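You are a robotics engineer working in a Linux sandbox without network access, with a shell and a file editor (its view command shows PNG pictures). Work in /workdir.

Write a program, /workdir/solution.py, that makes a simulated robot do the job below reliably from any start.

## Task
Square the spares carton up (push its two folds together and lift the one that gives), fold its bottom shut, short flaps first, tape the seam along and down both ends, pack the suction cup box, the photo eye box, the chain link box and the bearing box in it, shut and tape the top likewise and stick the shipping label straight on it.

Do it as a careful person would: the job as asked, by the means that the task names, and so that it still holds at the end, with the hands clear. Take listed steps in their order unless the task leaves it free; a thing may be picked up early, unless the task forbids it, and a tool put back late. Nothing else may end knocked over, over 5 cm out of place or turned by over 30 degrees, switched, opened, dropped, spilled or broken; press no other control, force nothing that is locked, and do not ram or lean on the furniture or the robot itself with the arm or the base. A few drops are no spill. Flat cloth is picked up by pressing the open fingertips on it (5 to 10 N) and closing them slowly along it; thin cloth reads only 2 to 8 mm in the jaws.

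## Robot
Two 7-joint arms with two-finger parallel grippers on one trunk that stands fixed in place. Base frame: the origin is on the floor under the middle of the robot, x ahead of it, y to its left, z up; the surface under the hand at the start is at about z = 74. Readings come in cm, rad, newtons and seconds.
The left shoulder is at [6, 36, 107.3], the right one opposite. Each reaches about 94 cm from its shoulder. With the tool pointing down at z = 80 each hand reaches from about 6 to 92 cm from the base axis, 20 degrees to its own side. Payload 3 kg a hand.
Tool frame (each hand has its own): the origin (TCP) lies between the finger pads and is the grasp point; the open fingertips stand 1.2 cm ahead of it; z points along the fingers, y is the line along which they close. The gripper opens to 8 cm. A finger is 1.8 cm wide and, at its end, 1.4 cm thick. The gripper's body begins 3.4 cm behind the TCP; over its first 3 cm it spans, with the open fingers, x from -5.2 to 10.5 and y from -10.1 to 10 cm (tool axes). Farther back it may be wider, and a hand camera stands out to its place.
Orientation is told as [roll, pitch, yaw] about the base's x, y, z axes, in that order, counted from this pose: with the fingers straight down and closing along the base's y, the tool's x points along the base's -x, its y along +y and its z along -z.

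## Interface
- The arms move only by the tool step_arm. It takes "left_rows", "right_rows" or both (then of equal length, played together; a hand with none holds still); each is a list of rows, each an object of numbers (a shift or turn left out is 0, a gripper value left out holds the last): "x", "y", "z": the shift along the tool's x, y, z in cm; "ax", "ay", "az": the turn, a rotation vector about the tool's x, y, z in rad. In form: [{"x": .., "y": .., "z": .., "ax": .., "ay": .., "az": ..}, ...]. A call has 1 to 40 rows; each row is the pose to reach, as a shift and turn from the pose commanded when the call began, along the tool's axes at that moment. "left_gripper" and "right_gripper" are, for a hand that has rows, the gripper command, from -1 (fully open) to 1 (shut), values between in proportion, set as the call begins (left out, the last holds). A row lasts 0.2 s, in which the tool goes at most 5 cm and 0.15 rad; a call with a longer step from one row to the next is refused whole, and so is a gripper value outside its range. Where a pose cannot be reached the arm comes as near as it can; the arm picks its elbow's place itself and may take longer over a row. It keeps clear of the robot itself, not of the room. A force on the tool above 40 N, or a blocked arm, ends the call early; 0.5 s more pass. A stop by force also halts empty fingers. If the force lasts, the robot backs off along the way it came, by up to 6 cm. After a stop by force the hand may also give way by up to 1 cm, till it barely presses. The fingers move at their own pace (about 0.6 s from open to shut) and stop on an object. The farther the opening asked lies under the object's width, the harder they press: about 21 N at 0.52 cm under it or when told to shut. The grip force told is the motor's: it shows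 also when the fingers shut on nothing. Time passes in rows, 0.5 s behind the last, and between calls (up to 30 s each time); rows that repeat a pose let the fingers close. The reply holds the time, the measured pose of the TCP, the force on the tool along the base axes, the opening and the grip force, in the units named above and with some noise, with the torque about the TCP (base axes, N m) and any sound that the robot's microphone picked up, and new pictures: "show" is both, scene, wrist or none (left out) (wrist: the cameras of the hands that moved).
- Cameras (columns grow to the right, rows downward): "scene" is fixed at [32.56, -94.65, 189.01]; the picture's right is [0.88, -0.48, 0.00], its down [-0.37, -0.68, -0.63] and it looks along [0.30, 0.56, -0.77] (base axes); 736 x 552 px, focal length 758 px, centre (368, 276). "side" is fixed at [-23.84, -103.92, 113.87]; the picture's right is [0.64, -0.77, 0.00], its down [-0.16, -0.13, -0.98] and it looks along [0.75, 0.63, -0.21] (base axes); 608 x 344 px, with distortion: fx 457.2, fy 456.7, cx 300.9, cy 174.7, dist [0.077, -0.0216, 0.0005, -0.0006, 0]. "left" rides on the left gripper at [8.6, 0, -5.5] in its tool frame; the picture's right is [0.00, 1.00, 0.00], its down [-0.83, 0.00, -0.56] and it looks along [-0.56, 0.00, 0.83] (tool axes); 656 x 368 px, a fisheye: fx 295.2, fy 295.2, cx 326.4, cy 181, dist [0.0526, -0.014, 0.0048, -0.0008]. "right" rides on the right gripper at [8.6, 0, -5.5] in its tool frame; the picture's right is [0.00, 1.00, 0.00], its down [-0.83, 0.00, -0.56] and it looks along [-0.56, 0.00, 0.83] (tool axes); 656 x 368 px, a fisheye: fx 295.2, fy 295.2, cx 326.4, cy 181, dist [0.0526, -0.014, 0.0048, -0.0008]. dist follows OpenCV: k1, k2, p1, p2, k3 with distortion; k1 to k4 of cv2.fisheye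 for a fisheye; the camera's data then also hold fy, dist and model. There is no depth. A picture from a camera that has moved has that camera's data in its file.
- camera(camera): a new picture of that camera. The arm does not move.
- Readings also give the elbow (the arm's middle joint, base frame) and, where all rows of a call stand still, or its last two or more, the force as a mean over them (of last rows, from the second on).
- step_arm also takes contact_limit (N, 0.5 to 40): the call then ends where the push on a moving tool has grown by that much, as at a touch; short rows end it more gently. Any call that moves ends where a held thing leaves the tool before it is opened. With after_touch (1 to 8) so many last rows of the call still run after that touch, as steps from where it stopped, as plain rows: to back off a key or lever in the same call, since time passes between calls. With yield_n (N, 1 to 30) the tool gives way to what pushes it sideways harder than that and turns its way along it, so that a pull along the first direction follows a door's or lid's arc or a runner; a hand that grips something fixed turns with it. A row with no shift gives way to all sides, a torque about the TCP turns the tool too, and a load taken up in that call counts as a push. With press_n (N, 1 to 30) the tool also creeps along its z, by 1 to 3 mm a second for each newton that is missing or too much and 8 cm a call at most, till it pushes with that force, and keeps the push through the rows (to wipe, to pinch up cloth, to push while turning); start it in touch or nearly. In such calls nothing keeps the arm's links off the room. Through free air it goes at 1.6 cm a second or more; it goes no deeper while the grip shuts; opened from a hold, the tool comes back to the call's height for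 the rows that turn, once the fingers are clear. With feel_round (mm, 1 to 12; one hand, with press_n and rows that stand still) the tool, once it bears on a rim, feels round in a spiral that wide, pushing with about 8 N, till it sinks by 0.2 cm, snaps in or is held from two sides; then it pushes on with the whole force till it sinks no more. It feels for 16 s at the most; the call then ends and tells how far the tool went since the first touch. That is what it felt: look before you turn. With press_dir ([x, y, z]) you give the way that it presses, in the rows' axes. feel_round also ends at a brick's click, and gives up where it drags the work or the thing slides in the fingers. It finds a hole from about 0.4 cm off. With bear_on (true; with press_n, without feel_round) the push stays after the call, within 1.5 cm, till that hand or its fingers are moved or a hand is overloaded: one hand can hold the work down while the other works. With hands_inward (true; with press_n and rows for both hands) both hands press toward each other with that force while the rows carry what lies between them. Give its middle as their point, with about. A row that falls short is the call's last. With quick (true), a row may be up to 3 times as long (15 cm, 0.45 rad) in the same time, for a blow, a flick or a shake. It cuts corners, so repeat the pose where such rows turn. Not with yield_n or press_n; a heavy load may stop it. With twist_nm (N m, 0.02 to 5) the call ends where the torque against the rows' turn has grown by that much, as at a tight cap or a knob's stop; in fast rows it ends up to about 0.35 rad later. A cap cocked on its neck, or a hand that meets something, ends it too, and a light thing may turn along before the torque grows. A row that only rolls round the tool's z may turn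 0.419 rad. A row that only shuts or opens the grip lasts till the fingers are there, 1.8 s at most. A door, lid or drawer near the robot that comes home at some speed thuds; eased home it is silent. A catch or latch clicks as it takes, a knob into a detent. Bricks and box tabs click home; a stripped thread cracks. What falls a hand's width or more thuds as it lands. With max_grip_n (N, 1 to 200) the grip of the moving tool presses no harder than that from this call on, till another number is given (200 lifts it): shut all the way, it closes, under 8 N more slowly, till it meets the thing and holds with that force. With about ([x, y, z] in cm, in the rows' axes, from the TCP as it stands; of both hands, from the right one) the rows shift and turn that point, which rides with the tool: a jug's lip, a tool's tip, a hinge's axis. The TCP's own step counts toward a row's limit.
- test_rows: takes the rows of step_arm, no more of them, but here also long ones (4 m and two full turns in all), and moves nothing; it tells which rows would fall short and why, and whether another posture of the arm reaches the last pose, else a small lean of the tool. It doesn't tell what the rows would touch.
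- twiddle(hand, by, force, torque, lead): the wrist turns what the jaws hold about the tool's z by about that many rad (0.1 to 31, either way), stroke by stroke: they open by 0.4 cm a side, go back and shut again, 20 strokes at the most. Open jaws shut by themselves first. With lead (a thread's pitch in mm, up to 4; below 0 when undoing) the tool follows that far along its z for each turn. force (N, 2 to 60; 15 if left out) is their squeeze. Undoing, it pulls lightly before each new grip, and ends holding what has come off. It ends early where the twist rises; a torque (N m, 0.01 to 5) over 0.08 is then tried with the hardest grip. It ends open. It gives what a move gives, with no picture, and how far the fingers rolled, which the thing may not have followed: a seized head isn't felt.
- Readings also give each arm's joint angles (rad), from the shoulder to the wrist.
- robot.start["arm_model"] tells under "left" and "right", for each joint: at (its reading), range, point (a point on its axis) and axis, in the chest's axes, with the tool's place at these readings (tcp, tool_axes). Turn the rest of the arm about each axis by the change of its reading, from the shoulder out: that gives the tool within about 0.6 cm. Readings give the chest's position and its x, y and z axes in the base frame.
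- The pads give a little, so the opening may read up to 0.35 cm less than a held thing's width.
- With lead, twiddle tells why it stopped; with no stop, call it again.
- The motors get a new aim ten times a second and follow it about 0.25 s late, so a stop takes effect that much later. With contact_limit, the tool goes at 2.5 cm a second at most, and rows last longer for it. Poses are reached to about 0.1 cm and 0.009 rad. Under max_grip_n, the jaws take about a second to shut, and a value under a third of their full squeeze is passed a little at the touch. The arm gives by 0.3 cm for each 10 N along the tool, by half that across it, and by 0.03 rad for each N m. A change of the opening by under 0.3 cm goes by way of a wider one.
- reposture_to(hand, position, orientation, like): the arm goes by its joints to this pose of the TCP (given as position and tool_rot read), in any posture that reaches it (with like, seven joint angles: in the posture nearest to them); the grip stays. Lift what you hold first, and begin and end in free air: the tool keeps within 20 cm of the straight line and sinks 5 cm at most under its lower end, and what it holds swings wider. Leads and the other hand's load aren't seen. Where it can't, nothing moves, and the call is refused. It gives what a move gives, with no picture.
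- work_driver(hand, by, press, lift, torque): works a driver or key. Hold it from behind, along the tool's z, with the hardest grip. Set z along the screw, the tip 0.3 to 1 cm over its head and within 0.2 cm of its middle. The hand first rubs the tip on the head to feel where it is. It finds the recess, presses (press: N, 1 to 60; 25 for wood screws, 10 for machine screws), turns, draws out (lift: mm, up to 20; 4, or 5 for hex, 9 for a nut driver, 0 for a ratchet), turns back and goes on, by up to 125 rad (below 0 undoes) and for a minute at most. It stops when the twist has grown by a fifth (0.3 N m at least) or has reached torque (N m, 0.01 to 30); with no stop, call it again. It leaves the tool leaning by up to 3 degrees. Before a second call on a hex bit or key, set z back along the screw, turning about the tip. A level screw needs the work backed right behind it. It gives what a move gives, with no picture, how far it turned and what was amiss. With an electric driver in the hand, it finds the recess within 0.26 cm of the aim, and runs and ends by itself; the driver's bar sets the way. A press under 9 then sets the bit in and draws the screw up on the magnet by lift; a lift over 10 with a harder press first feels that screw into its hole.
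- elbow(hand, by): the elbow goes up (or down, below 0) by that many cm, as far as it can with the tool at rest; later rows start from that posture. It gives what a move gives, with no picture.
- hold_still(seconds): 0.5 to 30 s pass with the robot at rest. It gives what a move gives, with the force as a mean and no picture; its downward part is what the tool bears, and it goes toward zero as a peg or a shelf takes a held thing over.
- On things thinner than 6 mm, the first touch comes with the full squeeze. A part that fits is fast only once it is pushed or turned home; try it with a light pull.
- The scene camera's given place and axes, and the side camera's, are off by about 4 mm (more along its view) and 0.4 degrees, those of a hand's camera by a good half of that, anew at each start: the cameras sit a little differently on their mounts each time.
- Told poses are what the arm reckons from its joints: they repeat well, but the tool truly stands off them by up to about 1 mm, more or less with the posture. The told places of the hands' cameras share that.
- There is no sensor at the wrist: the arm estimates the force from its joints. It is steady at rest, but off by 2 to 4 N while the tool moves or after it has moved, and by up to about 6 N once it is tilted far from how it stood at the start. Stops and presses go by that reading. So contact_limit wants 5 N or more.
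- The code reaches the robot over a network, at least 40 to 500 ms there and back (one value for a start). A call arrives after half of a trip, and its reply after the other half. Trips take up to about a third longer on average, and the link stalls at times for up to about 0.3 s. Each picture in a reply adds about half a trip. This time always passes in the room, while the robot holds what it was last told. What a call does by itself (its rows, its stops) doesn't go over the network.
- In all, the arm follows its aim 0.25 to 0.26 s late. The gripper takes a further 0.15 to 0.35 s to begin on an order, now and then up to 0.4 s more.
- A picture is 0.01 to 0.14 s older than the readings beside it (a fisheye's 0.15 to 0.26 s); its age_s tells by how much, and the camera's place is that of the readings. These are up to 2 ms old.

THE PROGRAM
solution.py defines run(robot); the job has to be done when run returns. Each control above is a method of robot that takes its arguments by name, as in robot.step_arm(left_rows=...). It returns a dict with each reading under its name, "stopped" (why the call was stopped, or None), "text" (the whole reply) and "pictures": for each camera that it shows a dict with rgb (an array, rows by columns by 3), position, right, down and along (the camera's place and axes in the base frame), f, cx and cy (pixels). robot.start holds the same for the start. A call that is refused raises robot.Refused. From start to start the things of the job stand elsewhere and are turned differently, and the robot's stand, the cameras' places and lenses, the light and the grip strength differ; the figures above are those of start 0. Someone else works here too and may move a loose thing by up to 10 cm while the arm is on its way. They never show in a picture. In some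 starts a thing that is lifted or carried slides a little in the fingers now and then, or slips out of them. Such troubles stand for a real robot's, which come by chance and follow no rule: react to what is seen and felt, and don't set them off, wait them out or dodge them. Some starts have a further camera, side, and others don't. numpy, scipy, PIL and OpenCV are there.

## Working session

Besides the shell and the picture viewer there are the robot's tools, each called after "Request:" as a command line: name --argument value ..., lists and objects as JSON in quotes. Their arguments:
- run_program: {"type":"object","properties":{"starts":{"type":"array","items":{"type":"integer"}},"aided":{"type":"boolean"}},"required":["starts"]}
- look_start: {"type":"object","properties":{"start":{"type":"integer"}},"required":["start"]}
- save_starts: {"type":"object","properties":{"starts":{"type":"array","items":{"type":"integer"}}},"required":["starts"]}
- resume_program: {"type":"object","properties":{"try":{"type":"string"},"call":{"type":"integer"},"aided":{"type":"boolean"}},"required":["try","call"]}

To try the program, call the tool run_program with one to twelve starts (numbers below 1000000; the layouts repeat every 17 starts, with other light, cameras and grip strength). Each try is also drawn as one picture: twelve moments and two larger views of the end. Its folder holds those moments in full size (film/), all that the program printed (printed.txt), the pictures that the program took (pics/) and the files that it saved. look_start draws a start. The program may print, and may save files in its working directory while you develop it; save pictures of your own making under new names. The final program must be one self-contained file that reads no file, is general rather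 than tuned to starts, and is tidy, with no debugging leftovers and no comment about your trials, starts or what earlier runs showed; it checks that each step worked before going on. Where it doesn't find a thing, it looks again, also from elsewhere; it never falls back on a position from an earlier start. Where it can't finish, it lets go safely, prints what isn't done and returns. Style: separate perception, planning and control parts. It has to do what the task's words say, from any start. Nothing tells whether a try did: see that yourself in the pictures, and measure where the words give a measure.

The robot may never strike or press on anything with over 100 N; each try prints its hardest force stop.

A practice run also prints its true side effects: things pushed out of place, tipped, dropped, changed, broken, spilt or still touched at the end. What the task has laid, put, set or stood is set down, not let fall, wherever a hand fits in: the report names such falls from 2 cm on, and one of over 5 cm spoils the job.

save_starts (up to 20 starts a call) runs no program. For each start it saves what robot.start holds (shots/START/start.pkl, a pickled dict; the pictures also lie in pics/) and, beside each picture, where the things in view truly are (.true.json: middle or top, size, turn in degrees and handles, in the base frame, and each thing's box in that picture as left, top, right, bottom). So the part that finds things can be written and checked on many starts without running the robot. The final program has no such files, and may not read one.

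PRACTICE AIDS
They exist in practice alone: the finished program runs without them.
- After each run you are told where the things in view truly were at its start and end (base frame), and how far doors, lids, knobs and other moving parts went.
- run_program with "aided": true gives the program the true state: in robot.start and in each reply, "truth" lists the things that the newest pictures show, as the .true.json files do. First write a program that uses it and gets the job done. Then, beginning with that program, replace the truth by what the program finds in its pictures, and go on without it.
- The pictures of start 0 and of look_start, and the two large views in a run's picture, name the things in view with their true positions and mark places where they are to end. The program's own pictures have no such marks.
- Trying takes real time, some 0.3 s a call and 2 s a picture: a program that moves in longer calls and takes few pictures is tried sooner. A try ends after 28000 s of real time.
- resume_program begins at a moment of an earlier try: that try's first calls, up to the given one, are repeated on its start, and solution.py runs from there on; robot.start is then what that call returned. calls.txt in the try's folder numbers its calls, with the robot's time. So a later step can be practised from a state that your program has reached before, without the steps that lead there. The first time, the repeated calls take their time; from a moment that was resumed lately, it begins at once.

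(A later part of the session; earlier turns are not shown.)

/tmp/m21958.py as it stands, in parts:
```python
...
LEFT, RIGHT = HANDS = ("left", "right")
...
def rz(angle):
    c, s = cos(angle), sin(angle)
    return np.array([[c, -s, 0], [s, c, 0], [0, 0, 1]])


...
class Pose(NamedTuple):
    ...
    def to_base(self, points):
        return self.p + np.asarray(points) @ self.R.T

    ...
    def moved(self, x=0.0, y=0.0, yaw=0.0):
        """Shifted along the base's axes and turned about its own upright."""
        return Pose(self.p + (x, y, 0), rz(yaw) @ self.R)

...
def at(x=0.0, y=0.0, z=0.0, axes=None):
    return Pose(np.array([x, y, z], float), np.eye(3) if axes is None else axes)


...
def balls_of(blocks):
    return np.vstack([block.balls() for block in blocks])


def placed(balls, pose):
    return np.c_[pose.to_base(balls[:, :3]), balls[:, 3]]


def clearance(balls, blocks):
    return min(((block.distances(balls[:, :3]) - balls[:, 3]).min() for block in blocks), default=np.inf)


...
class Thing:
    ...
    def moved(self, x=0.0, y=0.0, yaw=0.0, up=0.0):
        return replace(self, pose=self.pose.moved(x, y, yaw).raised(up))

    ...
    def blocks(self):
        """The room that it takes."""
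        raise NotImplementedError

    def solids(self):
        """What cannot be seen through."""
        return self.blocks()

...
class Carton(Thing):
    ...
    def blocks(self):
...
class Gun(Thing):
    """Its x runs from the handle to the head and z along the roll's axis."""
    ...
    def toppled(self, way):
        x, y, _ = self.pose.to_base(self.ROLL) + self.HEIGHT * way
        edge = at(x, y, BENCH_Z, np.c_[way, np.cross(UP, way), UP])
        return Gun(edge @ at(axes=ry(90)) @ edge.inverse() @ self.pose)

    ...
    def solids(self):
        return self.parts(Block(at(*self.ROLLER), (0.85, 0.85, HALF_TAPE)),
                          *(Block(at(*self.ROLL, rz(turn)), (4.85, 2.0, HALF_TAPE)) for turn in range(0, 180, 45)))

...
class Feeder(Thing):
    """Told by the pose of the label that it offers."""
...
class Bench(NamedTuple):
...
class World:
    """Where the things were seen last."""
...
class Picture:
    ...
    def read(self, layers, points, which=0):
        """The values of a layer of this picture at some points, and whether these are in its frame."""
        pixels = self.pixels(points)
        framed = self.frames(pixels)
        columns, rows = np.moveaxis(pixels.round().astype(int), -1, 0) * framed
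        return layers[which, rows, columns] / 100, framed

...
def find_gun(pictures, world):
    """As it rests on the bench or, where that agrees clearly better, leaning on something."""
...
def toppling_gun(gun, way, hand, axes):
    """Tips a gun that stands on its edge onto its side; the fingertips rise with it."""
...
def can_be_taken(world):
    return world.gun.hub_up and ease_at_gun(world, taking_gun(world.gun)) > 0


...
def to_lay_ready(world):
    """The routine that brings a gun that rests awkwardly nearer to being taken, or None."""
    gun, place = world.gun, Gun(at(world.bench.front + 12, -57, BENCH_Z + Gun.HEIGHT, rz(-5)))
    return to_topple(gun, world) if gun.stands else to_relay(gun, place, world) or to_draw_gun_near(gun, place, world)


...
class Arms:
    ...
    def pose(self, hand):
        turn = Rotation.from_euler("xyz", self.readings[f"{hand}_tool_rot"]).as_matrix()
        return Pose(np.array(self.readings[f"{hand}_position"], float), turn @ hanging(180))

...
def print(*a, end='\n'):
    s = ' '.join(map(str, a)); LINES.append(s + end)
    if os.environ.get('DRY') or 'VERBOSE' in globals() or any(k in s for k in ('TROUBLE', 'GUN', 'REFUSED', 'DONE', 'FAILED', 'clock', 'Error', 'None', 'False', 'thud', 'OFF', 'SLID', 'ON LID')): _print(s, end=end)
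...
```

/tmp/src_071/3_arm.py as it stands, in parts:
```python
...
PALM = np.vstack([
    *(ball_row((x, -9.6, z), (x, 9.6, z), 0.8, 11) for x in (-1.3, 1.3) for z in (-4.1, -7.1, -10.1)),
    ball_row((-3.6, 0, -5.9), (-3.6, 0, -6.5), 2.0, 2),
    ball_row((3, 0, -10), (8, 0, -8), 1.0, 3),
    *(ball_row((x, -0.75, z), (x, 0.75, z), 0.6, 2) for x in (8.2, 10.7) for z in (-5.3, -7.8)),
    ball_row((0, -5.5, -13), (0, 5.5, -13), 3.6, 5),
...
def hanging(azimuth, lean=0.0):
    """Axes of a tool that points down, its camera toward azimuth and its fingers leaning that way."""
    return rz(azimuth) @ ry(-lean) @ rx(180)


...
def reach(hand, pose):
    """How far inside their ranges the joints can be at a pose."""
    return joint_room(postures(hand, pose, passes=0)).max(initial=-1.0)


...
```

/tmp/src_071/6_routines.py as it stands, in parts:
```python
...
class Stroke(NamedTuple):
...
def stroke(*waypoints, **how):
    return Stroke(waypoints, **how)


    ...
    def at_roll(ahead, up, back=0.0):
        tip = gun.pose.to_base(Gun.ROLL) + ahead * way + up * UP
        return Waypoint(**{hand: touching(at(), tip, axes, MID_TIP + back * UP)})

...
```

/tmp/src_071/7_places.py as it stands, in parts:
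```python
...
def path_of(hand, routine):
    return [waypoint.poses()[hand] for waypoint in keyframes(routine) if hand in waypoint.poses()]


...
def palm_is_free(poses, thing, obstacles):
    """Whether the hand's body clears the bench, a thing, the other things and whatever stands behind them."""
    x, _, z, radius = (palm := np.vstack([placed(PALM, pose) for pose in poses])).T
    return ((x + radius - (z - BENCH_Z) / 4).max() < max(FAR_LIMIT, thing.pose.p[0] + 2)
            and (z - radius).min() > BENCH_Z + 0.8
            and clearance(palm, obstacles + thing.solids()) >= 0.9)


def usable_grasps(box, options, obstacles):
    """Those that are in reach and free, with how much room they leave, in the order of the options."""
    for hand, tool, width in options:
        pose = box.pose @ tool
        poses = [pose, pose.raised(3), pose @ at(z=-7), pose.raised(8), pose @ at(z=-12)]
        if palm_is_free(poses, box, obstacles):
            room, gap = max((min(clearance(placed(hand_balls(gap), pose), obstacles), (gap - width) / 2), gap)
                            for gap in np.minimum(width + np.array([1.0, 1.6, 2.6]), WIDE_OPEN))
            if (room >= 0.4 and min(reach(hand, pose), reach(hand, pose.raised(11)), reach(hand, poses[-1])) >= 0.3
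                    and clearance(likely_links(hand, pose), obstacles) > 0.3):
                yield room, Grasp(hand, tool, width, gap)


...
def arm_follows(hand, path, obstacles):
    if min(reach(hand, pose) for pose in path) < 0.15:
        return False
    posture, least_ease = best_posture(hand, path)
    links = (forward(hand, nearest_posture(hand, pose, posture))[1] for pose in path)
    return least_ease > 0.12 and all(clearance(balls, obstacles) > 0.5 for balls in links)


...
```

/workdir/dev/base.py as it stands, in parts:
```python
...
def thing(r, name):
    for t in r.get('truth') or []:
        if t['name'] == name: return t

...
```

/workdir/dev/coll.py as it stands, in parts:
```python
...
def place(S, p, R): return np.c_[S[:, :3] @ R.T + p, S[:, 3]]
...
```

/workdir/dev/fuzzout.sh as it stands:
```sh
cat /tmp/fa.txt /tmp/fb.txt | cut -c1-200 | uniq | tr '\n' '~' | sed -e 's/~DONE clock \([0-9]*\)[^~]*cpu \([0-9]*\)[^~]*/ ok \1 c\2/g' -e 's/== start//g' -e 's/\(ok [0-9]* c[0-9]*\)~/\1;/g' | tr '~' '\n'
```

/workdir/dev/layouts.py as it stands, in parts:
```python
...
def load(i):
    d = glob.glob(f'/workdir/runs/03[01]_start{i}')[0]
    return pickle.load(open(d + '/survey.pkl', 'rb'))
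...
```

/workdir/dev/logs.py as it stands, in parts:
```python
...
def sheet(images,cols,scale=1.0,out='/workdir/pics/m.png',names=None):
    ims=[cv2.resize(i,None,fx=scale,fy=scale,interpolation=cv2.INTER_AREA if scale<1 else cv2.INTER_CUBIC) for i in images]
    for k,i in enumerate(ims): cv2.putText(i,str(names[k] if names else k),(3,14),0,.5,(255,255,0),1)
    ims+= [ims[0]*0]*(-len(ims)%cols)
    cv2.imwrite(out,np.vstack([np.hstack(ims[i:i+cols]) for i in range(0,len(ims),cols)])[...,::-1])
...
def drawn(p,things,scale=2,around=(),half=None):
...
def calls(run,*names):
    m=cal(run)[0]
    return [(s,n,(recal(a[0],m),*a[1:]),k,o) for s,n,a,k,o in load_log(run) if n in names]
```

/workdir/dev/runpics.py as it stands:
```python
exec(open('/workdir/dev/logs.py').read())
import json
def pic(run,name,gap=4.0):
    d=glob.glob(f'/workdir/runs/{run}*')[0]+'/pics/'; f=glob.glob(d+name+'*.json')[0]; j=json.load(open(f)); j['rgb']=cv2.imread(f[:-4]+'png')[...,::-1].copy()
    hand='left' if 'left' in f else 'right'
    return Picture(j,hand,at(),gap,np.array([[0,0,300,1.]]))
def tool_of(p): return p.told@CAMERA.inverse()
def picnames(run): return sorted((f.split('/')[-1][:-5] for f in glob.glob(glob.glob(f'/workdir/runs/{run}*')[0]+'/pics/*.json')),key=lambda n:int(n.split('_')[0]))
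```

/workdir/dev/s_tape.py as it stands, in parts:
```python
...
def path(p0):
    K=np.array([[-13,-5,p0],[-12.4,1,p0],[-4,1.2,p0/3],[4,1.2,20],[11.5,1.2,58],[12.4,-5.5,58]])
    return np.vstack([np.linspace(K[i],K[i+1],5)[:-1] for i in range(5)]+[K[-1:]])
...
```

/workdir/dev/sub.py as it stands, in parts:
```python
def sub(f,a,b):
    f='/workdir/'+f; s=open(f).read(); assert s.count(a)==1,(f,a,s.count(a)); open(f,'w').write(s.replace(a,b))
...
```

```bash
cd /workdir; for s in 148 146 151; do echo == $s; ls runs/073_start$s/pics/*.png | xargs -n1 basename | sort -n | sed 's/_left.png/L/;s/_right.png/R/;s/_scene.png/S/;s/_side.png/D/' | tail -n +30| tr '\n' ' '; echo; done; bash dev/fuzzout.sh | cut -c1-500 | tail -40
```

```text
== 148
213L 214R 223L 224R 237L 238R 248L 249R 270L 271R 276L 277R 288L 289R 295R 300R 315L 316R 322R 327R 332R 338R 353L 354R 359R 364R 370R 375R 396L 402L 483L 484R 489R 493R 500L 501R 518L 519R 528L 529R 545L 546R 553L 554R 570L 571R 579L 593R 595L 603L 610L 623R 625L 633L 641L 654R 656L 664L 668L 680R 682L 690L 699L 700R 712L 713R 723L 724R 743L 744R 750L 751R 761L 762R 767R 772R 795L 796R 801R 805R 811L 812R 823L 824R 830R 835R 840R 845R 850R 856R 861R 866R 871R 876R 881R 886R 892R 897R 902R 907R 
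== 146
220R 225R 240L 241R 252L 253R 271L 272R 281L 282R 295L 296R 306L 307R 327L 328R 334L 335R 345L 346R 352R 356R 377L 378R 384R 388R 392R 396R 419L 426L 504L 505R 510R 514R 522L 523R 540L 541R 549L 550R 566L 567R 575L 576R 591L 592R 601L 618L 625R 631L 636L 642R 645R 650L 661L 667L 681R 683L 691L 700L 714R 716L 724L 732L 746R 748L 756L 761L 773R 775L 783L 793L 794R 806L 807R 816L 817R 837L 838R 843L 844R 854L 855R 860R 865R 887L 893L 974L 975R 980R 984R 988R 993R 1013L 1014R 1019R 1023R 1029L 1030R 1040L 1041R 1044L 1052L 1065R 1078R 1096R 
== 151
231R 237R 252L 253R 265L 266R 284L 285R 294L 295R 308L 309R 319L 320R 340L 341R 347L 348R 358L 359R 365R 369R 392L 398L 494L 495R 500R 504R 509R 514R 536L 542L 620L 621R 626R 630R 636L 637R 654L 655R 663L 664R 681L 682R 689L 690R 706L 707R 715L 728R 730L 738L 746L 761L 768R 774L 778L 785R 788R 794L 806R 808L 816L 825L 840L 847L 860R 862L 871L 877L 889R 891L 899L 909L 910R 922L 923R 932L 933R 953L 954R 959L 960R 970L 971R 976R 981R 1003L 1009L 1089L 1090R 1095R 1100R 1104R 1108R 1125L 1126R 1131R 1135R 1141L 1142R 1152L 1153R 1156L 1163L 1178R 1191R 1210R 
 500 ok 1449 c92; 502 ok 1387 c161; 504
  NEAR s1 dragging be -0.7 B(62.1,-9.0,75.7,-75)
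  NEAR s2 opening be -0.7 B(62.1,-9.0,75.7,-75)
  NEAR s2 standing_up be -1.4 B(62.1,-9.0,75.7,-75)
  NEAR s2 carrying_by_flaps be -1.1 B(62.1,-9.0,75.7,-75)
  NEAR s3 carrying_by_ends be 0.2 B(62.1,-9.0,75.7,-75)
  NEAR s5 turning_over be 0.2 B(62.1,-9.0,75.7,-75) ok 1395 c251; 506 ok 1370 c327; 508 ok 1332 c402; 510 ok 1299 c468; 512 ok 1496 c540; 514 ok 1321 c610; 516 ok 1364 c674; 518 ok 1388 c740; 520 ok 1352 c802; 522 ok 1459 c876; 524
    !! taking_label:1466 m0.30(rq5) err0.0 dq0.10 apart45.9 links-2.7
    !! taking_label:1467 m0.12(rq5) err0.0 dq0.10 apart50.8 links-3.2
    !! pinch:1070 m0.12(rq5) err0.0 dq0.00 apart51.5 links-3.3
    !! taking_label:1469 m0.12(rq5) err0.0 dq0.03 apart48.6 links-2.9 ok 1381 c954; 526 ok 1284 c1011; 528 ok 1282 c1079; 530 ok 1316 c1142; 532 ok 1392 c1215; 534 ok 1265 c1281; 536 ok 1310 c1341; 538 ok 1441 c1409; 540 ok 1337 c1471; 542 ok 1348 c1537; 544 ok 1367 c1599; 546 ok 1253 c1649; 501 ok 1313 c76; 503
  [711] TROUBLE s4 the tape gun lies where it cannot be taken < tape:2601 ready_gun:2632  [ 54.  -8. 117.] [ 67. -31. 117.]
FAILED     left 36 C(66.0,-16.0,30) k90 f48,85,48,85 G(87.3,-65.1,76.9,39) F(91.2,-12.3,81.5,3) B(74.9,19.4,75.8,-44) B(61.0,20.5,75.5,-180) B(79.0,28.0,75.3,180) B(66.2,28.0,75.7,-39)
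clock 711 calls 496 pics 87 real 193 cpu 116 MB 108
 505 ok 1296 c184; 507 ok 1331 c260; 509 ok 1394 c336; 511 ok 1422 c416; 513 ok 1356 c487; 515
  [1783] TROUBLE s6 the suction cup box does not get into the carton < pack:2576  [ 55. -15. 110.] [ 64. -40. 110.]
FAILED     left 41 C(65.0,-25.0,20) k90 f0,0,-76,0 G(75.9,-57.0,76.9,18) F(78.2,1.2,81.5,-5) B(95.0,-9.2,75.8,80) B(65.5,31.0,75.5,90) B(72.8,22.7,75.3,-55) B(79.0,31.0,75.7,90)
clock 1783 calls 1222 pics 183 real 157 cpu 581 MB 112
 517 ok 1341 c648; 519 ok 1435 c717; 521 ok 1361 c777; 523
  NEAR s1 dragging be -0.8 B(74.0,-12.0,75.7,72)
  NEAR s2 standing_up be -1.4 B(74.0,-12.0,75.7,72)
  NEAR s2 carrying_by_flaps be -0.8 B(74.0,-12.0,75.7,72)
  NEAR s3 carrying_by_ends be -1.5 B(74.0,-12.0,75.7,72)
  NEAR s5 turning_over be -1.3 B(74.0,-12.0,75.7,72) ok 1523 c873; 525 ok 1462 c952; 527 ok 1353 c1021; 529
  [656] TROUBLE s4 the tape gun lies where it cannot be taken < tape:2601 ready_gun:2632  [ 54.  -8. 117.] [ 67. -31. 117.]
FAILED     left 30 C(66.0,-16.0,30) k90 f48,85,48,85 G(86.0,-70.1,76.9,34) F(90.8,-6.2,81.5,-23) B(70.0,23.5,75.8,90) B(60.8,17.1,75.5,167) B(79.0,22.0,75.3,-0) B(72.8,10.5,75.7,128)
clock 656 calls 460 pics 85 real 49 cpu 1055 MB 120
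 531 ok 1247 c1116; 533 ok 1398 c1195; 535 ok 1302 c1262; 537 ok 1354 c1331; 539
  [793] TROUBLE s4 the tape gun lies where it cannot be taken < tape:2601 ready_gun:2632  [ 54.  -8. 117.] [ 67. -31. 117.]
FAILED     left 27 C(66.0,-16.0,30) k90 f48,85,48,85 G(82.4,-77.6,76.9,37) F(86.2,-13.3,81.5,-4) B(70.0,20.5,75.8,-0) B(79.0,13.0,75.5,-0) B(61.0,20.5,75.3,90) B(79.0,20.5,75.7,90)
clock 793 calls 553 pics 93 real 59 cpu 1378 MB 123
 541 ok 1344 c1443; 543 ok 1326 c1517; 545
  NEAR s1 dragging feeder -0.7 F(83.9,-10.5,81.5,-6) ok 1333 c1589; 547 ok 1355 c1651;
```

View /workdir/runs/073_start148/film.png

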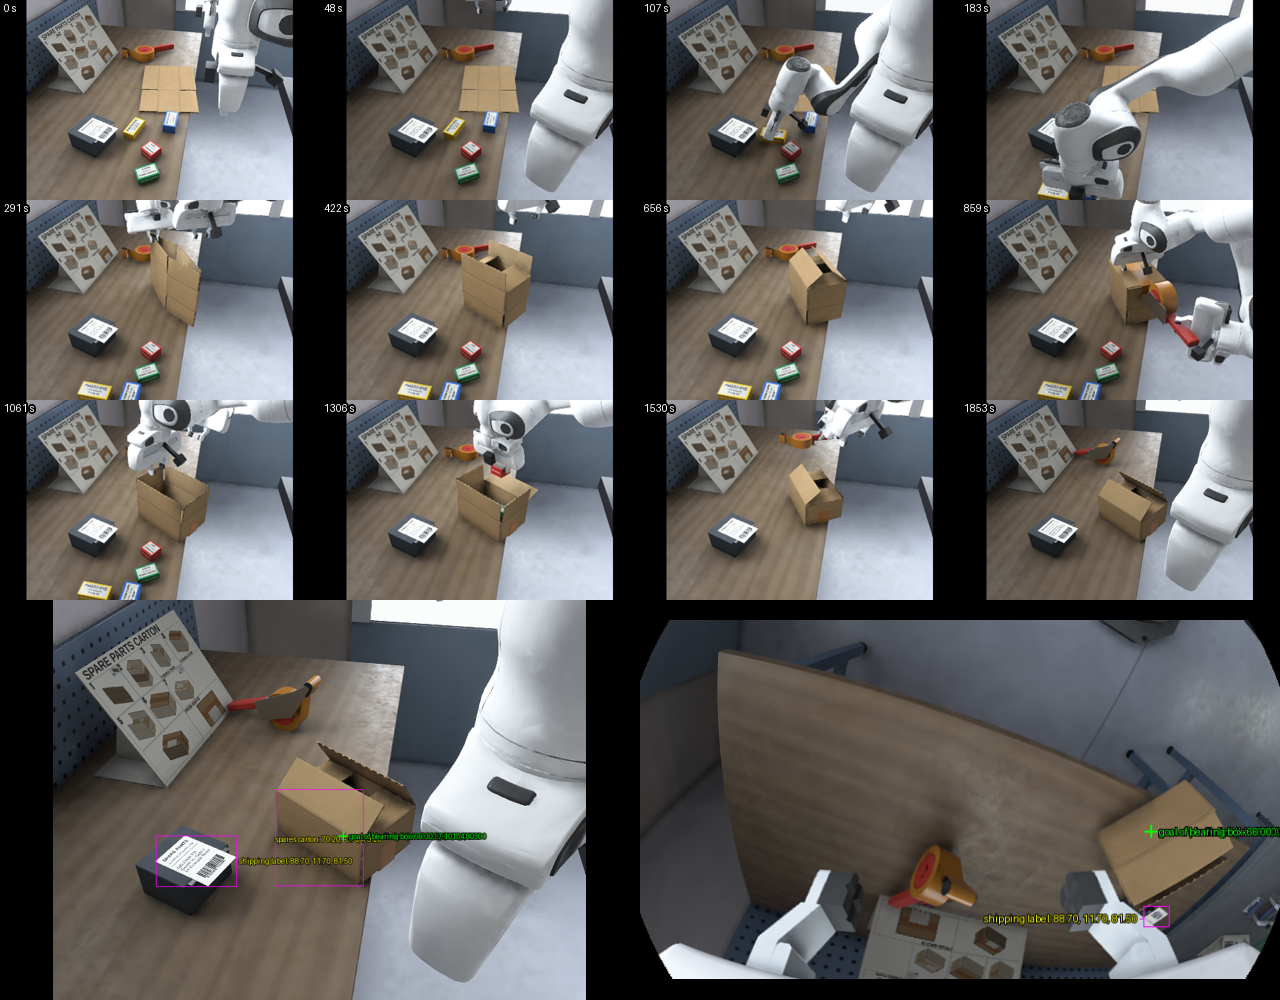

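```bash
cd /workdir && grep -n "gun" src/7_places.py | grep "def "; python3 - <<'E'
import ast
for f,names in (('src/7_places.py',None),('src/6_routines.py',('relaying_gun','dragging_gun','drawing_gun','sliding'))):
    s=open(f).read(); L=s.splitlines()
    for n in ast.parse(s).body:
        if isinstance(n,ast.FunctionDef) and ((names and any(k in n.name for k in names)) or (not names and n.name in ('can_be_taken','to_lay_ready','to_make_way'))):
            print(f,n.lineno); print('\n'.join(L[n.lineno-1:n.end_lineno]))
E
```

```text
473:def ease_at_gun(world, routine):
485:def to_topple(gun, world):
496:def to_relay(gun, place, world):
507:def to_draw_gun_near(gun, place, world):
521:def to_make_way(carton, layout, gun):
src/7_places.py 481
def can_be_taken(world):
    return world.gun.hub_up and ease_at_gun(world, taking_gun(world.gun)) > 0
src/7_places.py 515
def to_lay_ready(world):
    """The routine that brings a gun that rests awkwardly nearer to being taken, or None."""
    gun, place = world.gun, Gun(at(world.bench.front + 12, -57, BENCH_Z + Gun.HEIGHT, rz(-5)))
    return to_topple(gun, world) if gun.stands else to_relay(gun, place, world) or to_draw_gun_near(gun, place, world)
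src/7_places.py 521
def to_make_way(carton, layout, gun):
    spot = max(layout.packing, layout.labelling, key=lambda spot: spot.pose.distance(gun.pose))
    return to_stand(carton, replace(carton, pose=spot.pose.raised(carton.pose.p[2] - spot.pose.p[2])))
src/6_routines.py 359
def relaying_gun(gun, place, lift, facing, follow, laps):
    """Draws the gun up by its butt till it hangs between the fingers, and trails it down at a place, hub up.

    facing is 1 with the camera toward the gun's head, else -1; the hand follows the butt's arc by that share,
    and turns by so many laps more than it has to.
    """
    length = Gun.ROLLER[0] + Gun.ROLLER_RADIUS - Gun.BUTT[0]

    def arc(lying, azimuth, facing, follow):
        butt, ahead = lying.pose.to_base(Gun.BUTT), lying.pose.R[:, 0]
        return [Pose(butt + follow * length * (1 - cos(angle)) * ahead
                     + (length * sin(angle) + Gun.HEIGHT * (cos(angle) - 1)) * UP,
                     hanging(azimuth, facing * angle * 3 / 8)) for angle in range(0, 81, 5)]

    def through(*poses, **how):
        return stroke(*(Waypoint(right=pose) for pose in poses), **how)

    azimuth, last_facing = gun.pose.heading + 90 * (1 - facing), facing if gun.hub_up else -facing
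    turn = wrapped(place.pose.heading + 90 * (1 - last_facing) - azimuth) + 360 * laps
    up, down = arc(gun, azimuth, facing, follow), arc(place, azimuth + turn, last_facing, 1.15)[::-1]
    aloft = [Pose(mix(up[-1].p, down[0].p, share) + lift * UP,
                  hanging(azimuth + turn * share, 30 * mix(facing, last_facing, share)))
             for share in np.linspace(0, 1, 17)]
    return [through(up[0].raised(17), gap=5.2),
            through(up[0].raised(5)),
            through(up[0], limit=TOUCH),
            pinch(Waypoint(right=up[0]), Gun.GRIP_WIDTH),
            through(*up, speed=7, holds=Gun.GRIP_WIDTH),
            through(*aloft, speed=8, holds=Gun.GRIP_WIDTH),
            through(*down, speed=6),
            through(down[-1], gap=5.2, dwell=0.6),
            through(down[-1].raised(17))]
src/6_routines.py 510
def sliding_box(box, place, push, gap, lead, hand, axes):
    """Draws a box over the bench under a fingertip, which is set down so far ahead of the box's middle."""
    offset = lead * unit(place.pose.p - box.pose.p)
    lowest = MID_TIP + np.r_[np.clip(-8 * axes[2, :2], -1, 1) * (TIP_SIDE, FINGER + gap / 2), 0]

    def on_top(where, up=0.0, back=0.0):
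        tool = touching(at(*where.pose.p + offset), (0, 0, box.size[2] / 2 + up), axes, lowest)
        return Waypoint(**{hand: tool @ at(z=-back)})

    return [stroke(on_top(box, 3, back=9), gap=max(gap, 3.0)),
            stroke(on_top(box, 3), on_top(box, 0.6), gap=gap, speed=8),
            stroke(on_top(box), press=-7 * UP, dwell=1.4),
            stroke(on_top(place), press=-push * UP, speed=3),
            stroke(on_top(place, 3), on_top(place, 3, back=9))]
```

```bash
cd /workdir && sed -n 470,514p src/7_places.py; grep -n "def toppling_gun" -A18 src/6_routines.py;  grep -n "def taking_gun" -B8 -A12 src/6_routines.py; grep -n "^class Gun" -A32 src/2_things.py; grep -n "def find_gun" -A28 src/5b_finding.py; grep -n "def slides_of\|def ways_to_slide\|def sliding_" src/7_places.py
```

```text
    return None


def ease_at_gun(world, routine):
    """Below zero where the hand would touch something or the arm cannot follow."""
    path = path_of(RIGHT, routine)
    balls = np.vstack([placed(hand_balls(5.2), pose) for pose in path])
    free = clearance(balls, world.obstacles(without=[world.gun]) + [BACKDROP]) > 0
    return best_posture(RIGHT, path)[1] + 0.1 if free else -np.inf


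def can_be_taken(world):
    return world.gun.hub_up and ease_at_gun(world, taking_gun(world.gun)) > 0


def to_topple(gun, world):
    """Rather toward the side where the gun finds more room, and else so that its hub comes up."""
    def room(way):
        balls = balls_of(gun.toppled(way).blocks())
        return min(clearance(balls, obstacles + [BACKDROP]), balls[:, 0].mean() - world.bench.front - 5, -1)

    obstacles = world.blocks(without=[gun])
    ways = sorted((-gun.pose.R[:, 2], gun.pose.R[:, 2]), key=lambda way: -room(way))
    return next(filter(None, (with_fingertips(partial(toppling_gun, gun, way), gun, obstacles) for way in ways)), None)


def to_relay(gun, place, world):
    """Over whatever stands between the gun and the place."""
    way = ball_row(gun.pose.to_base(Gun.ROLLER), place.pose.to_base(Gun.ROLLER), 3.0, 12)
    obstacles = world.blocks(without=[gun])
    lift = next((lift for lift in (2.5, 12.0) if clearance(way[1:] + (0, 0, lift, 0), obstacles) > 0), 26.0)
    options = [relaying_gun(gun, place, lift, facing, follow, laps)
               for laps, facing, follow in itertools.product((0, 1, -1), (1, -1), (0.9, 0.4, 0, -0.4))]
    best = max(options, key=lambda routine: round(ease_at_gun(world, routine), 1))
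    return best if ease_at_gun(world, best) > -0.1 else None


def to_draw_gun_near(gun, place, world):
    butt, roll = gun.pose.to_base(Gun.BUTT), Box(at(*gun.pose.to_base(Gun.ROLL)), (9.0, 9.0, 2 * Gun.HEIGHT), TAPE)
    too_far = norm((butt - SHOULDER)[:2]) - 68
    x, y, _ = np.clip(too_far, 5, 16) * unit(place.pose.p - butt)
    nearer = roll.moved(max(x, world.bench.front + 6 - roll.pose.p[0]), y)
    return to_slide(roll, [nearer], world.blocks(without=[gun]), 15.0) if too_far > 0 else None


337:def toppling_gun(gun, way, hand, axes):
338-    """Tips a gun that stands on its edge onto its side; the fingertips rise with it."""
339-    def at_roll(ahead, up, back=0.0):
340-        tip = gun.pose.to_base(Gun.ROLL) + ahead * way + up * UP
341-        return Waypoint(**{hand: touching(at(), tip, axes, MID_TIP + back * UP)})
342-
343-    touch = -Gun.HEIGHT - np.abs(way @ axes[:, :2]) @ (TIP_SIDE, FINGER + 0.5)
344-    return [stroke(at_roll(touch - 2.5, 2.5, 13), gap=1.0),
345-            stroke(at_roll(touch - 2.5, 2.5), limit=TOUCH),
346-            stroke(at_roll(touch, 2.5), at_roll(touch + 3, 4.6), at_roll(touch + 7, 5.2), speed=2.5),
347-            stroke(at_roll(touch + 7, 5.2, 13))]
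348-
349-
350-def returning_gun(gun, held):
351-    way, tool = gun_way(gun, held)[::-1], gun.pose @ held
352-    return [stroke(way[0], holds=Gun.GRIP_WIDTH),
353-            stroke(*way[1:], speed=10),
354-            stroke(Waypoint(right=tool), speed=2),
355-            stroke(Waypoint(right=tool), gap=6.0, dwell=0.6),
321-    places = [gun.pose.raised(up) @ at(-back) for back, up in ((0, 2.5), (3, 6))]
322-    return [Waypoint(right=place @ held @ GUN_SAG, load=Gun(place)) for place in places]
323-
324-
325-def over_gun(gun, back=3.0, off=17.0):
326-    return Waypoint(right=gun.pose @ at(-back, 0, off) @ GUN_GRIP)
327-
328-
329:def taking_gun(gun):
330-    return [stroke(over_gun(gun), gap=5.2),
331-            stroke(over_gun(gun, 0, 5)),
332-            stroke(over_gun(gun, 0, 0), limit=TOUCH),
333-            pinch(over_gun(gun, 0, 0), Gun.GRIP_WIDTH),
334-            stroke(*gun_way(gun, GUN_GRIP), speed=10, holds=Gun.GRIP_WIDTH)]
335-
336-
337-def toppling_gun(gun, way, hand, axes):
338-    """Tips a gun that stands on its edge onto its side; the fingertips rise with it."""
339-    def at_roll(ahead, up, back=0.0):
340-        tip = gun.pose.to_base(Gun.ROLL) + ahead * way + up * UP
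341-        return Waypoint(**{hand: touching(at(), tip, axes, MID_TIP + back * UP)})
176:class Gun(Thing):
177-    """Its x runs from the handle to the head and z along the roll's axis."""
178-    HEIGHT, GRIP_WIDTH = 2.9, 2.3
179-    HANDLE = Block(at(-8.8, -1.75), (6.45, 1.0, 1.4))
180-    ROLL, ROLL_RADIUS, HUB_RADIUS = np.array([3.6, 0.87, 0.0]), 5.4, 3.75
181-    ROLLER, ROLLER_RADIUS = np.array([14.15, -5.05, 0.0]), 1.2
182-    BUTT = np.array([-13.3, -1.75, 0.0])
183-    STRAND = np.linspace((8.6, -2.0, 0), (13.0, -5.7, 0), 6)
184-    WAYS_TO_REST = ((HEIGHT, rx(0)), (HEIGHT, rx(180)),      # height of the roll's middle, and the axes
185-                    (5.4, ry(47) @ rx(-90)), (5.4, ry(-21) @ rx(-90)), (5.9, ry(-6) @ rx(90)))
186-
187-    @property
188-    def hub_up(self):
189-        return self.pose.R[2, 2] > 0.5
190-
191-    @property
192-    def stands(self):
193-        return abs(self.pose.R[2, 2]) < 0.5
194-
195-    def toppled(self, way):
196-        x, y, _ = self.pose.to_base(self.ROLL) + self.HEIGHT * way
197-        edge = at(x, y, BENCH_Z, np.c_[way, np.cross(UP, way), UP])
198-        return Gun(edge @ at(axes=ry(90)) @ edge.inverse() @ self.pose)
199-
200-    def parts(self, *parts):
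201-        return [Block(self.pose @ part.pose, part.half) for part in (self.HANDLE, *parts)]
202-
203-    def blocks(self):
204-        return self.parts(Block(at(*self.ROLL), (5.0, 5.0, 2.7)), Block(at(11.5, -3.7), (3.8, 2.5, 2.7)))
205-
206-    def solids(self):
207-        return self.parts(Block(at(*self.ROLLER), (0.85, 0.85, HALF_TAPE)),
208-                          *(Block(at(*self.ROLL, rz(turn)), (4.85, 2.0, HALF_TAPE)) for turn in range(0, 180, 45)))
60:def find_gun(pictures, world):
61-    """As it rests on the bench or, where that agrees clearly better, leaning on something."""
62-    around, guesses = world.solids(without=[world.gun]), []
63-    for height, axes in Gun.WAYS_TO_REST:
64-        for place in likely_places(pictures, world.bench.grid(height), TAPE, 5.0, 3, around):
65-            gun = Gun(at(*place, axes) @ at(*-Gun.ROLL))
66-            guesses.append(searched(nearest_views(pictures, gun, around), gun, 4.5, 180, 1.5, around, at(*place)))
67-    guesses = sorted(guesses, key=lambda gun: agreement(pictures, gun, around, 0.9))[-5:]
68-    resting = best_fit(pictures, guesses, 1.6, 10, around, least=(0.14, 0.25))
69-    to_beat = max(0.32, 0.1 + agreement(pictures, resting, around).edges) if resting else 0.2
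70-    guesses = [tilted(pictures, gun, around) for gun in guesses]
71-    return best_fit(pictures, guesses, 0, 0, around, least=(to_beat, 0.5)) or resting
72-
73-
74-def find_feeder(pictures, world):
75-    places = likely_places(pictures, world.bench.grid(Feeder.HEIGHT), WHITE, 4.0, 4)
76-    return best_fit(pictures, [Feeder(at(*place)) for place in places], 3.2, 70, world.solids(without=[world.feeder]))
77-
78-
79-def find_label(pictures, place):
80-    return best_fit(pictures, [Label(place)], 4.8, 40)
81-
82-
83-def find_held(pictures, thing, tool):
84-    """A thing between the fingers, where it may have slid and turned."""
85-    fits = [best_fit(pictures, [thing], span, turn, pivot=tool @ at(axes=rx(90))) for span, turn in ((0, 0), (2.4, 25))]
86-    return max(filter(None, fits), key=partial(agreement, pictures), default=None)
87-
88-
252:def sliding_plan(world, spare):
```

```bash
cd /workdir && cat > /tmp/a148.py <<'E'
exec(open('/workdir/dev/runpics.py').read())
import pickle
R='073_start148'
w=World(Bench(58.5,43)); w.carton=None
out=[];G=[]
for ns in (('801','805'),('830','835')):
    P=[pic(R,n) for n in ns]
    g=find_gun(P,w); G.append(g); print(g.pose.p.round(1),g.pose.R.round(2).tolist(),g.stands,g.hub_up,'roll',g.pose.to_base(np.r_[Gun.ROLL]).round(1),'butt',g.pose.to_base(Gun.BUTT).round(1))
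    out+=[drawn(p,[g],1) for p in P]
pickle.dump([(g.pose.p,g.pose.R) for g in G],open('/tmp/g148.pkl','wb'))
sheet(out[:2],2)
E
time python3 /tmp/a148.py
```

```text
[ 91.4 -49.5  78.9] [[-0.9, -0.35, -0.26], [0.25, 0.09, -0.96], [0.36, -0.93, 0.0]] True False roll [ 87.8 -48.6  79.4] butt [104.  -53.   75.8]
[ 91.6 -49.6  78.9] [[-0.9, -0.34, -0.28], [0.26, 0.1, -0.96], [0.36, -0.93, 0.0]] True False roll [ 88.  -48.6  79.4] butt [104.1 -53.3  75.8]
real	0m16.033s
user	0m15.835s
sys	0m0.374s
```

View /workdir/pics/m.png

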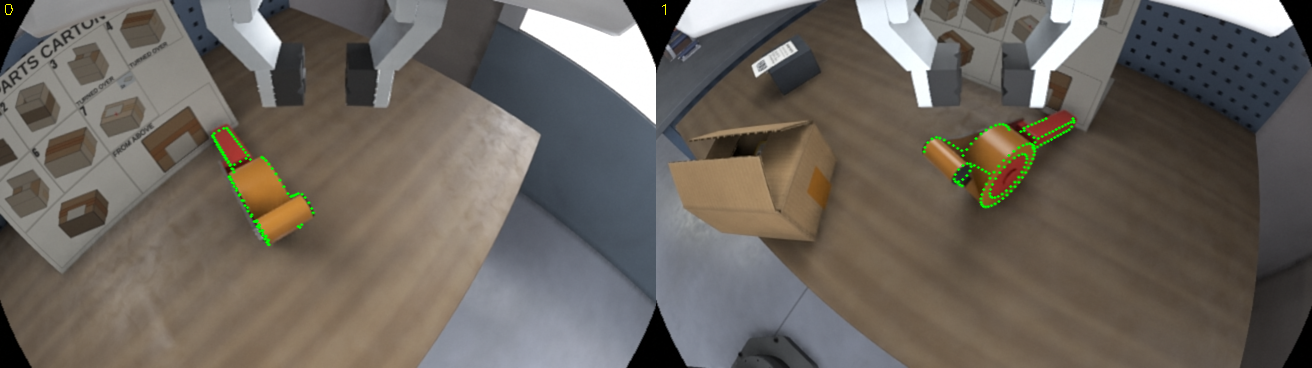

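```bash
cd /workdir && grep -n "def with_fingertips" -A16 src/7_places.py; grep -n "def to_slide" -A14 src/7_places.py; grep -n "^BACKDROP" src/*.py; grep -n "^def reach" -A8 src/3_arm.py; cat > /tmp/b148.py <<'E'
exec(open('/workdir/dev/runpics.py').read())
import pickle
g=Gun(Pose(*pickle.load(open('/tmp/g148.pkl','rb'))[1]))
for way in (-g.pose.R[:,2],g.pose.R[:,2]):
  print('way',way.round(2))
  res=[]
  for az in range(0,360,30):
    for lean in (-60,-45,-30,-15,0,15,30,45,60):
        r=toppling_gun(g,way,RIGHT,hanging(az,lean)); path=path_of(RIGHT,r)
        re=min(reach(RIGHT,p) for p in path)
        if re<0.1: continue
        palm=np.vstack([placed(PALM,p) for p in path]); x,_,z,ra=palm.T
        res.append((round(re,2),az,lean,'far',round((x+ra-(z-74)/4).max(),1),'clear',round(clearance(palm,g.solids()),1)))
  for r in sorted(res,reverse=True)[:10]: print(*r)
E
python3 /tmp/b148.py
```

```text
232:def with_fingertips(work, thing, obstacles):
233-    """The routine work(hand, axes) for a hand that gets at a thing with as little lean as it can, or None."""
234-    leans = ((0, 0), (20, 0), (0, 15), (20, 15), (35, 0), (48, 0), (35, 25), (55, 15), (62, 30))
235-    for (outward, sideways), side, hand, azimuth in itertools.product(leans, (1, -1), HANDS, range(90, 450, 30)):
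236-        x, y, _ = thing.pose.p - MIRROR[hand] @ SHOULDER
237-        routine = work(hand, rz(np.degrees(np.arctan2(y, x))) @ ry(-outward) @ rx(side * sideways) @ hanging(azimuth))
238-        path = path_of(hand, routine)
239-        if palm_is_free(path, thing, obstacles) and arm_follows(hand, path, obstacles):
240-            return routine
241-    return None
242-
243-
244-def to_slide(box, goals, obstacles, push=7.0):
245-    """With the shut fingers on its middle or, at the arm's full stretch, with one open finger near its edge."""
246-    manners = ((0.0, -0.6), (WIDE_OPEN, min(box.size[:2]) / 2 - 1.3))
247-    routines = (with_fingertips(partial(sliding_box, box, goal, push, *manner), box, obstacles)
248-                for manner, goal in itertools.product(manners, goals))
244:def to_slide(box, goals, obstacles, push=7.0):
245-    """With the shut fingers on its middle or, at the arm's full stretch, with one open finger near its edge."""
246-    manners = ((0.0, -0.6), (WIDE_OPEN, min(box.size[:2]) / 2 - 1.3))
247-    routines = (with_fingertips(partial(sliding_box, box, goal, push, *manner), box, obstacles)
248-                for manner, goal in itertools.product(manners, goals))
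249-    return next(filter(None, routines), None)
250-
251-
252-def sliding_plan(world, spare):
253-    """A routine that draws a box to where it can be grasped; None if there is none, or no need."""
254-    box = world.boxes[spare]
255-    obstacles = world.blocks(without=[box])
256-    room = min(0.8, clearance(balls_of(box.blocks()), obstacles) - 0.2)
257-
258-    def graspable(place):
src/7_places.py:327:BACKDROP = Block(at(FAR_LIMIT + 1, 0, BENCH_Z, ry(14)) @ at(20, 0, 20), (20, 100, 20))
113:def reach(hand, pose):
114-    """How far inside their ranges the joints can be at a pose."""
115-    return joint_room(postures(hand, pose, passes=0)).max(initial=-1.0)
116-
117-
118-def within_reach(hand, pose):
119-    nearer = (drawn_in(hand, pose, by) for by in range(0, 15, 2))
120-    return next((option for option in nearer if reach(hand, option) > 0.1), pose)
121-
way [ 0.28  0.96 -0.  ]
0.74 180 -30 far 85.6 clear -1.4
0.73 330 30 far 89.4 clear -0.7
0.73 150 -30 far 89.0 clear -0.3
0.71 330 45 far 88.0 clear -1.5
0.71 210 -45 far 88.0 clear -0.8
0.69 210 -30 far 89.0 clear -0.7
0.69 210 -60 far 87.3 clear -0.5
0.69 180 -45 far 83.6 clear -1.4
0.67 300 45 far 92.6 clear -1.4
0.65 150 -45 far 88.0 clear -1.5
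way [-0.28 -0.96  0.  ]
0.67 330 60 far 89.4 clear -0.7
0.67 330 45 far 90.1 clear -1.7
0.67 180 -30 far 87.8 clear -0.5
0.66 210 -45 far 90.1 clear -1.4
0.66 150 -45 far 90.1 clear -1.0
0.66 30 60 far 89.3 clear -3.6
0.65 330 30 far 91.6 clear -1.8
0.65 210 -60 far 89.3 clear -3.6
0.65 150 -30 far 91.1 clear -1.2
0.64 210 -30 far 91.1 clear -1.3
```

```bash
cd /workdir && python3 - <<'E'
import sys; sys.path.insert(0,'dev')
from sub import sub
sub('src/7_places.py','''    """Whether the hand's body clears the bench, a thing, the other things and whatever stands behind them."""''','''    """Whether the hand's body, at work on a thing, clears the bench, the obstacles and what stands behind them."""''')
sub('src/7_places.py','clearance(palm, obstacles + thing.solids()) >= 0.9)','clearance(palm, obstacles) >= 0.9)')
sub('src/7_places.py','if palm_is_free(poses, box, obstacles):','if palm_is_free(poses, box, obstacles + box.solids()):')
sub('src/7_places.py','''        path = path_of(hand, routine)
        if palm_is_free(path, thing, obstacles) and arm_follows(hand, path, obstacles):''','''        path, till_touch = path_of(hand, routine), path_of(hand, routine[:3])
        if (palm_is_free(till_touch, thing, thing.solids()) and palm_is_free(path, thing, obstacles)
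                and arm_follows(hand, path, obstacles)):''')
sub('src/6_routines.py','''            stroke(at_roll(touch, 2.5), at_roll(touch + 3, 4.6), at_roll(touch + 7, 5.2), speed=2.5),''','''            stroke(at_roll(touch, 2.5), speed=2.5),
            stroke(at_roll(touch + 3, 4.6), at_roll(touch + 7, 5.2), speed=2.5),''')
E
grep -n "palm_is_free" src/*.py; ls -t dev/*.py | head -16 | tr '\n' ' '; cat dev/mkx.py | cut -c1-200; cut -c1-250 dev/x_label.py | head -20; grep -l "to_lay_ready" dev/*.py; python3 - <<'E'
import glob,os
for d,lo,hi in (('runs/073_start148',760,835),('runs/073_start146',645,670)):
  P=sorted(glob.glob(d+'/pics/*.png'),key=lambda f:int(os.path.basename(f).split('_')[0]))[4:]
  C=[l.split() for l in open(d+'/calls.txt')]
  cams=[c for c in C if c[-1]=='camera']
  print([(os.path.basename(p)[:5],c[0]) for p,c in zip(P,cams) if lo<int(os.path.basename(p).split('_')[0])<hi])
E
```

```text
src/7_places.py:135:def palm_is_free(poses, thing, obstacles):
src/7_places.py:148:        if palm_is_free(poses, box, obstacles + box.solids()):
src/7_places.py:239:        if (palm_is_free(till_touch, thing, thing.solids()) and palm_is_free(path, thing, obstacles)
dev/tapeends.py dev/tile.py dev/x_label.py dev/runpics.py dev/x_open.py dev/wrap.py dev/x_fuzz.py dev/ends.py dev/x_gun92.py dev/plan17.py dev/x_drop.py dev/dry.py dev/cover.py dev/p_feeder.py dev/logs.py dev/p_flat.py """mkx.py [--aid] [--run R --step N] [--stop M] [files]: builds a dev solution.py; prints the call to resume from"""
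import sys, argparse, pickle, glob, subprocess
p=argparse.ArgumentParser(); p.add_argument('--aid',action='store_true'); p.add_argument('--run'); p.add_argument('--step',type=int); p.add_argument('--stop',type=int,default=99); p.add_argument('file
tail=f'\nSTOP = {a.stop}\n'
if a.run:
    d=glob.glob(f'/workdir/runs/{a.run}*')[0]; clock,state=pickle.load(open(d+'/marks.pkl','rb'))[a.step]; tail+=f'RESUME = "{state}"\n'
    print(d.split('/')[-1],[l.strip() for l in open(d+'/calls.txt') if l[0].isdigit() and abs(float(l.split()[1])-clock)<.8])
open('/tmp/tail.py','w').write(tail)
subprocess.run(['/workdir/src/mk.sh','solution.py','dev/truth.py']+['dev/aid.py']*a.aid+['dev/log.py','/tmp/tail.py']+a.files)

def experiment(job):
    job.survey(); arms = job.arms; hand = label_hand(job.world.feeder)
    from_above = job.view(job.world.feeder.pose.p, {hand: 180}, 32, 25); job.look_at_feeder(from_above)
    routine = job.close_in(lambda: taking_label(hand, job.world.feeder), lambda pictures: job.look_at_feeder(from_above + pictures))
    f = job.world.feeder; _print(hand, brief(f), f.pose.to_local(true_label(from_above).pose.p).round(2))
    job.perform(routine[:3])
    for back, up in ((5.0, 1.5), (5.0, 1.8), (5.0, 1.3), (5.1, 1.15)):
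        w = by_label(hand, f.pose, back, up, 27); arms.play(stroke(w, speed=2, dwell=0.6)); f0 = arms.force(hand)
        try: arms.play(pinch(w))
        except Trouble: _print('STOP')
        _print(back, up, (arms.force(hand) - f0).round(), arms.readings[hand + '_grasp_force'], end='; ')
        arms.play(stroke(w, gap=2.0, dwell=0.8))
[('761_l', '702'), ('762_r', '703'), ('767_r', '708'), ('772_r', '713'), ('795_l', '735'), ('796_r', '736'), ('801_r', '741'), ('805_r', '745'), ('811_l', '751'), ('812_r', '752'), ('823_l', '762'), ('824_r', '763'), ('830_r', '769')]
[('650_l', '597'), ('661_l', '608'), ('667_l', '614')]
```

```bash
cd /workdir && cut -c1-260 dev/x_gun92.py; cut -c1-200 dev/log.py | tail -22; sed -n '713,735p' runs/073_start148/calls.txt | cut -d' ' -f1,2,4 | cut -c1-16 | tr '\n' ';'; echo; sed -n '597,608p' runs/073_start146/calls.txt | cut -d' ' -f1,2,4| cut -c1-16 | tr '\n' ';'
cat > dev/fallen.py <<'E'
"""chains of recovery moves for fallen guns"""
exec(open('/workdir/dev/runpics.py').read())
import pickle,sys,time
_rel,_top,_sl=relaying_gun,toppling_gun,sliding_box; RES={}
def tag(r,*w): RES[id(r)]=(r,)+w; return r
def relaying_gun(gun,place,*a): return tag(_rel(gun,place,*a),'R',place)
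def toppling_gun(gun,way,*a): return tag(_top(gun,way,*a),'T',gun.toppled(way))
def sliding_box(box,place,*a): return tag(_sl(box,place,*a),'S',W.gun.moved(*(place.pose.p-box.pose.p)[:2]))
def chain(g,front):
    global W
    W=World(Bench(front,43)); W.gun=g; W.feeder=Feeder(at(88,10,81.5)); s=''
    for _ in range(8):
        if can_be_taken(W): return s+' ok'
        RES.clear(); r=to_lay_ready(W)
        if not r: g=W.gun; return s+f' STUCK roll {g.pose.to_base(Gun.ROLL).round()} butt {g.pose.to_base(Gun.BUTT).round()} stands {g.stands}'
        s+=RES[id(r)][1]; W.gun=RES[id(r)][2]
    return s+' LOOP'
if len(sys.argv)<2:
    print(chain(Gun(Pose(*pickle.load(open('/tmp/g148.pkl','rb'))[1])),58.5))
    for x,y,a in ((87.3,-65.1,39),(86,-70.1,34),(82.4,-77.6,37)): print(chain(Gun(at(x,y,76.9,rz(a))),54))
else:
    for seed in range(int(sys.argv[1]),int(sys.argv[2])):
        r=np.random.default_rng(seed); front=(54,58.5)[seed%4==0]
        while True:
            k=r.integers(5); h,ax=Gun.WAYS_TO_REST[k]; g=Gun(at(r.uniform(front+4,93),r.uniform(-75,-30),74+h,rz(r.uniform(0,360))@ax)@at(*-Gun.ROLL))
            if balls_of(g.blocks())[:,0].max()<front+48: break
        c=chain(g,front); print(f'{seed}:{k}{c}',end='; ' if c.endswith('ok') else '\n',flush=True)
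E
export OMP_NUM_THREADS=1; time python3 dev/fallen.py
```

```text
VERBOSE=1
def experiment(job):
    global STEP
    STEP=4; s=ROBOT.start; print({k:s.get(k) for k in ('right_finger_gap','right_grasp_force','right_position','heard','stopped')}, job.arms.gap(RIGHT))
    ROBOT.camera(camera='scene'); ROBOT.camera(camera='right')
    w=job.world; job.gun_place=w.gun; w.gun=None; w.carton=replace(w.carton,flaps=SHUT)
    job.back_off()
    print(job.seam_is_taped(job.return_gun())); job.tidy_gun(); STEP=5; job.open_for_packing(); print('DONE')
    _register(); STEP = 0
    for n in list(globals()):
        if n.startswith(('find_', 'track_')) or n in ('calibrated', 'is_taped'): logged(n)
    ROBOT = robot = Proxy(robot); JOB = job = Job(robot); first = 0; marks = {}
    if RESUME: first, job.world, job.layout, job.arms.mountings = pickle.loads(zlib.decompress(base64.b64decode(RESUME)))
    return job, first
def run(robot):
    global STEP
    t0 = time.time(); job, first = dev_job(robot); robot = ROBOT; marks = {}
    try:
        if 'experiment' in globals(): return experiment(job)
        for STEP, (name, step) in list(enumerate(job.steps()))[first:STOP]:
            if job.layout and STEP > 3: job.layout.room = job.layout.room[::5].astype(np.float32)
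            marks[STEP] = (robot.clock, base64.b64encode(zlib.compress(pickle.dumps((STEP, job.world, job.layout, job.arms.mountings)))).decode())
            print(f'{STEP} {name} [{robot.clock:.0f}]'); step()
        if STOP == 99: job.rest(*HANDS)
        print('DONE', end=' ')
    except Trouble as t: job.note(t); print('FAILED', end=' '); job.give_up()
    except Exception: print(traceback.format_exc()[-900:])
    finally:
        print(f'clock {robot.clock:.0f} calls {robot.n} pics {robot.pics} real {time.time() - t0:.0f} cpu {time.process_time():.0f} MB {resource.getrusage(0).ru_maxrss >> 10}')
        if not os.environ.get('DRY'): open('lines.txt', 'w').write(''.join(LINES)); pickle.dump(marks, open('marks.pkl', 'wb')); pickle.dump(LOG, open('log.pkl', 'wb'))
713 1500.6 camer;714 1517.0 repos;715 1518.3 step_;716 1519.2 step_;717 1521.1 step_;718 1523.8 step_;719 1526.1 step_;720 1528.2 step_;721 1530.2 repos;722 1532.1 repos;723 1533.6 step_;724 1535.3 repos;725 1536.8 repos;726 1538.2 repos;727 1539.4 repos;728 1540.9 step_;729 1542.8 step_;730 1544.9 step_;731 1545.8 step_;732 1548.0 repos;733 1550.0 repos;734 1551.2 hold_;735 1551.5 camer;
597 1130.3 camer;598 1132.0 step_;599 1132.8 step_;600 1133.5 step_;601 1135.7 step_;602 1137.8 step_;603 1139.6 step_;604 1141.3 step_;605 1143.4 step_;606 1146.2 step_;607 1147.2 hold_;608 1147.3 camer;TSSR ok
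S ok
S ok
S ok
real	0m3.857s
user	0m3.766s
sys	0m0.067s
```

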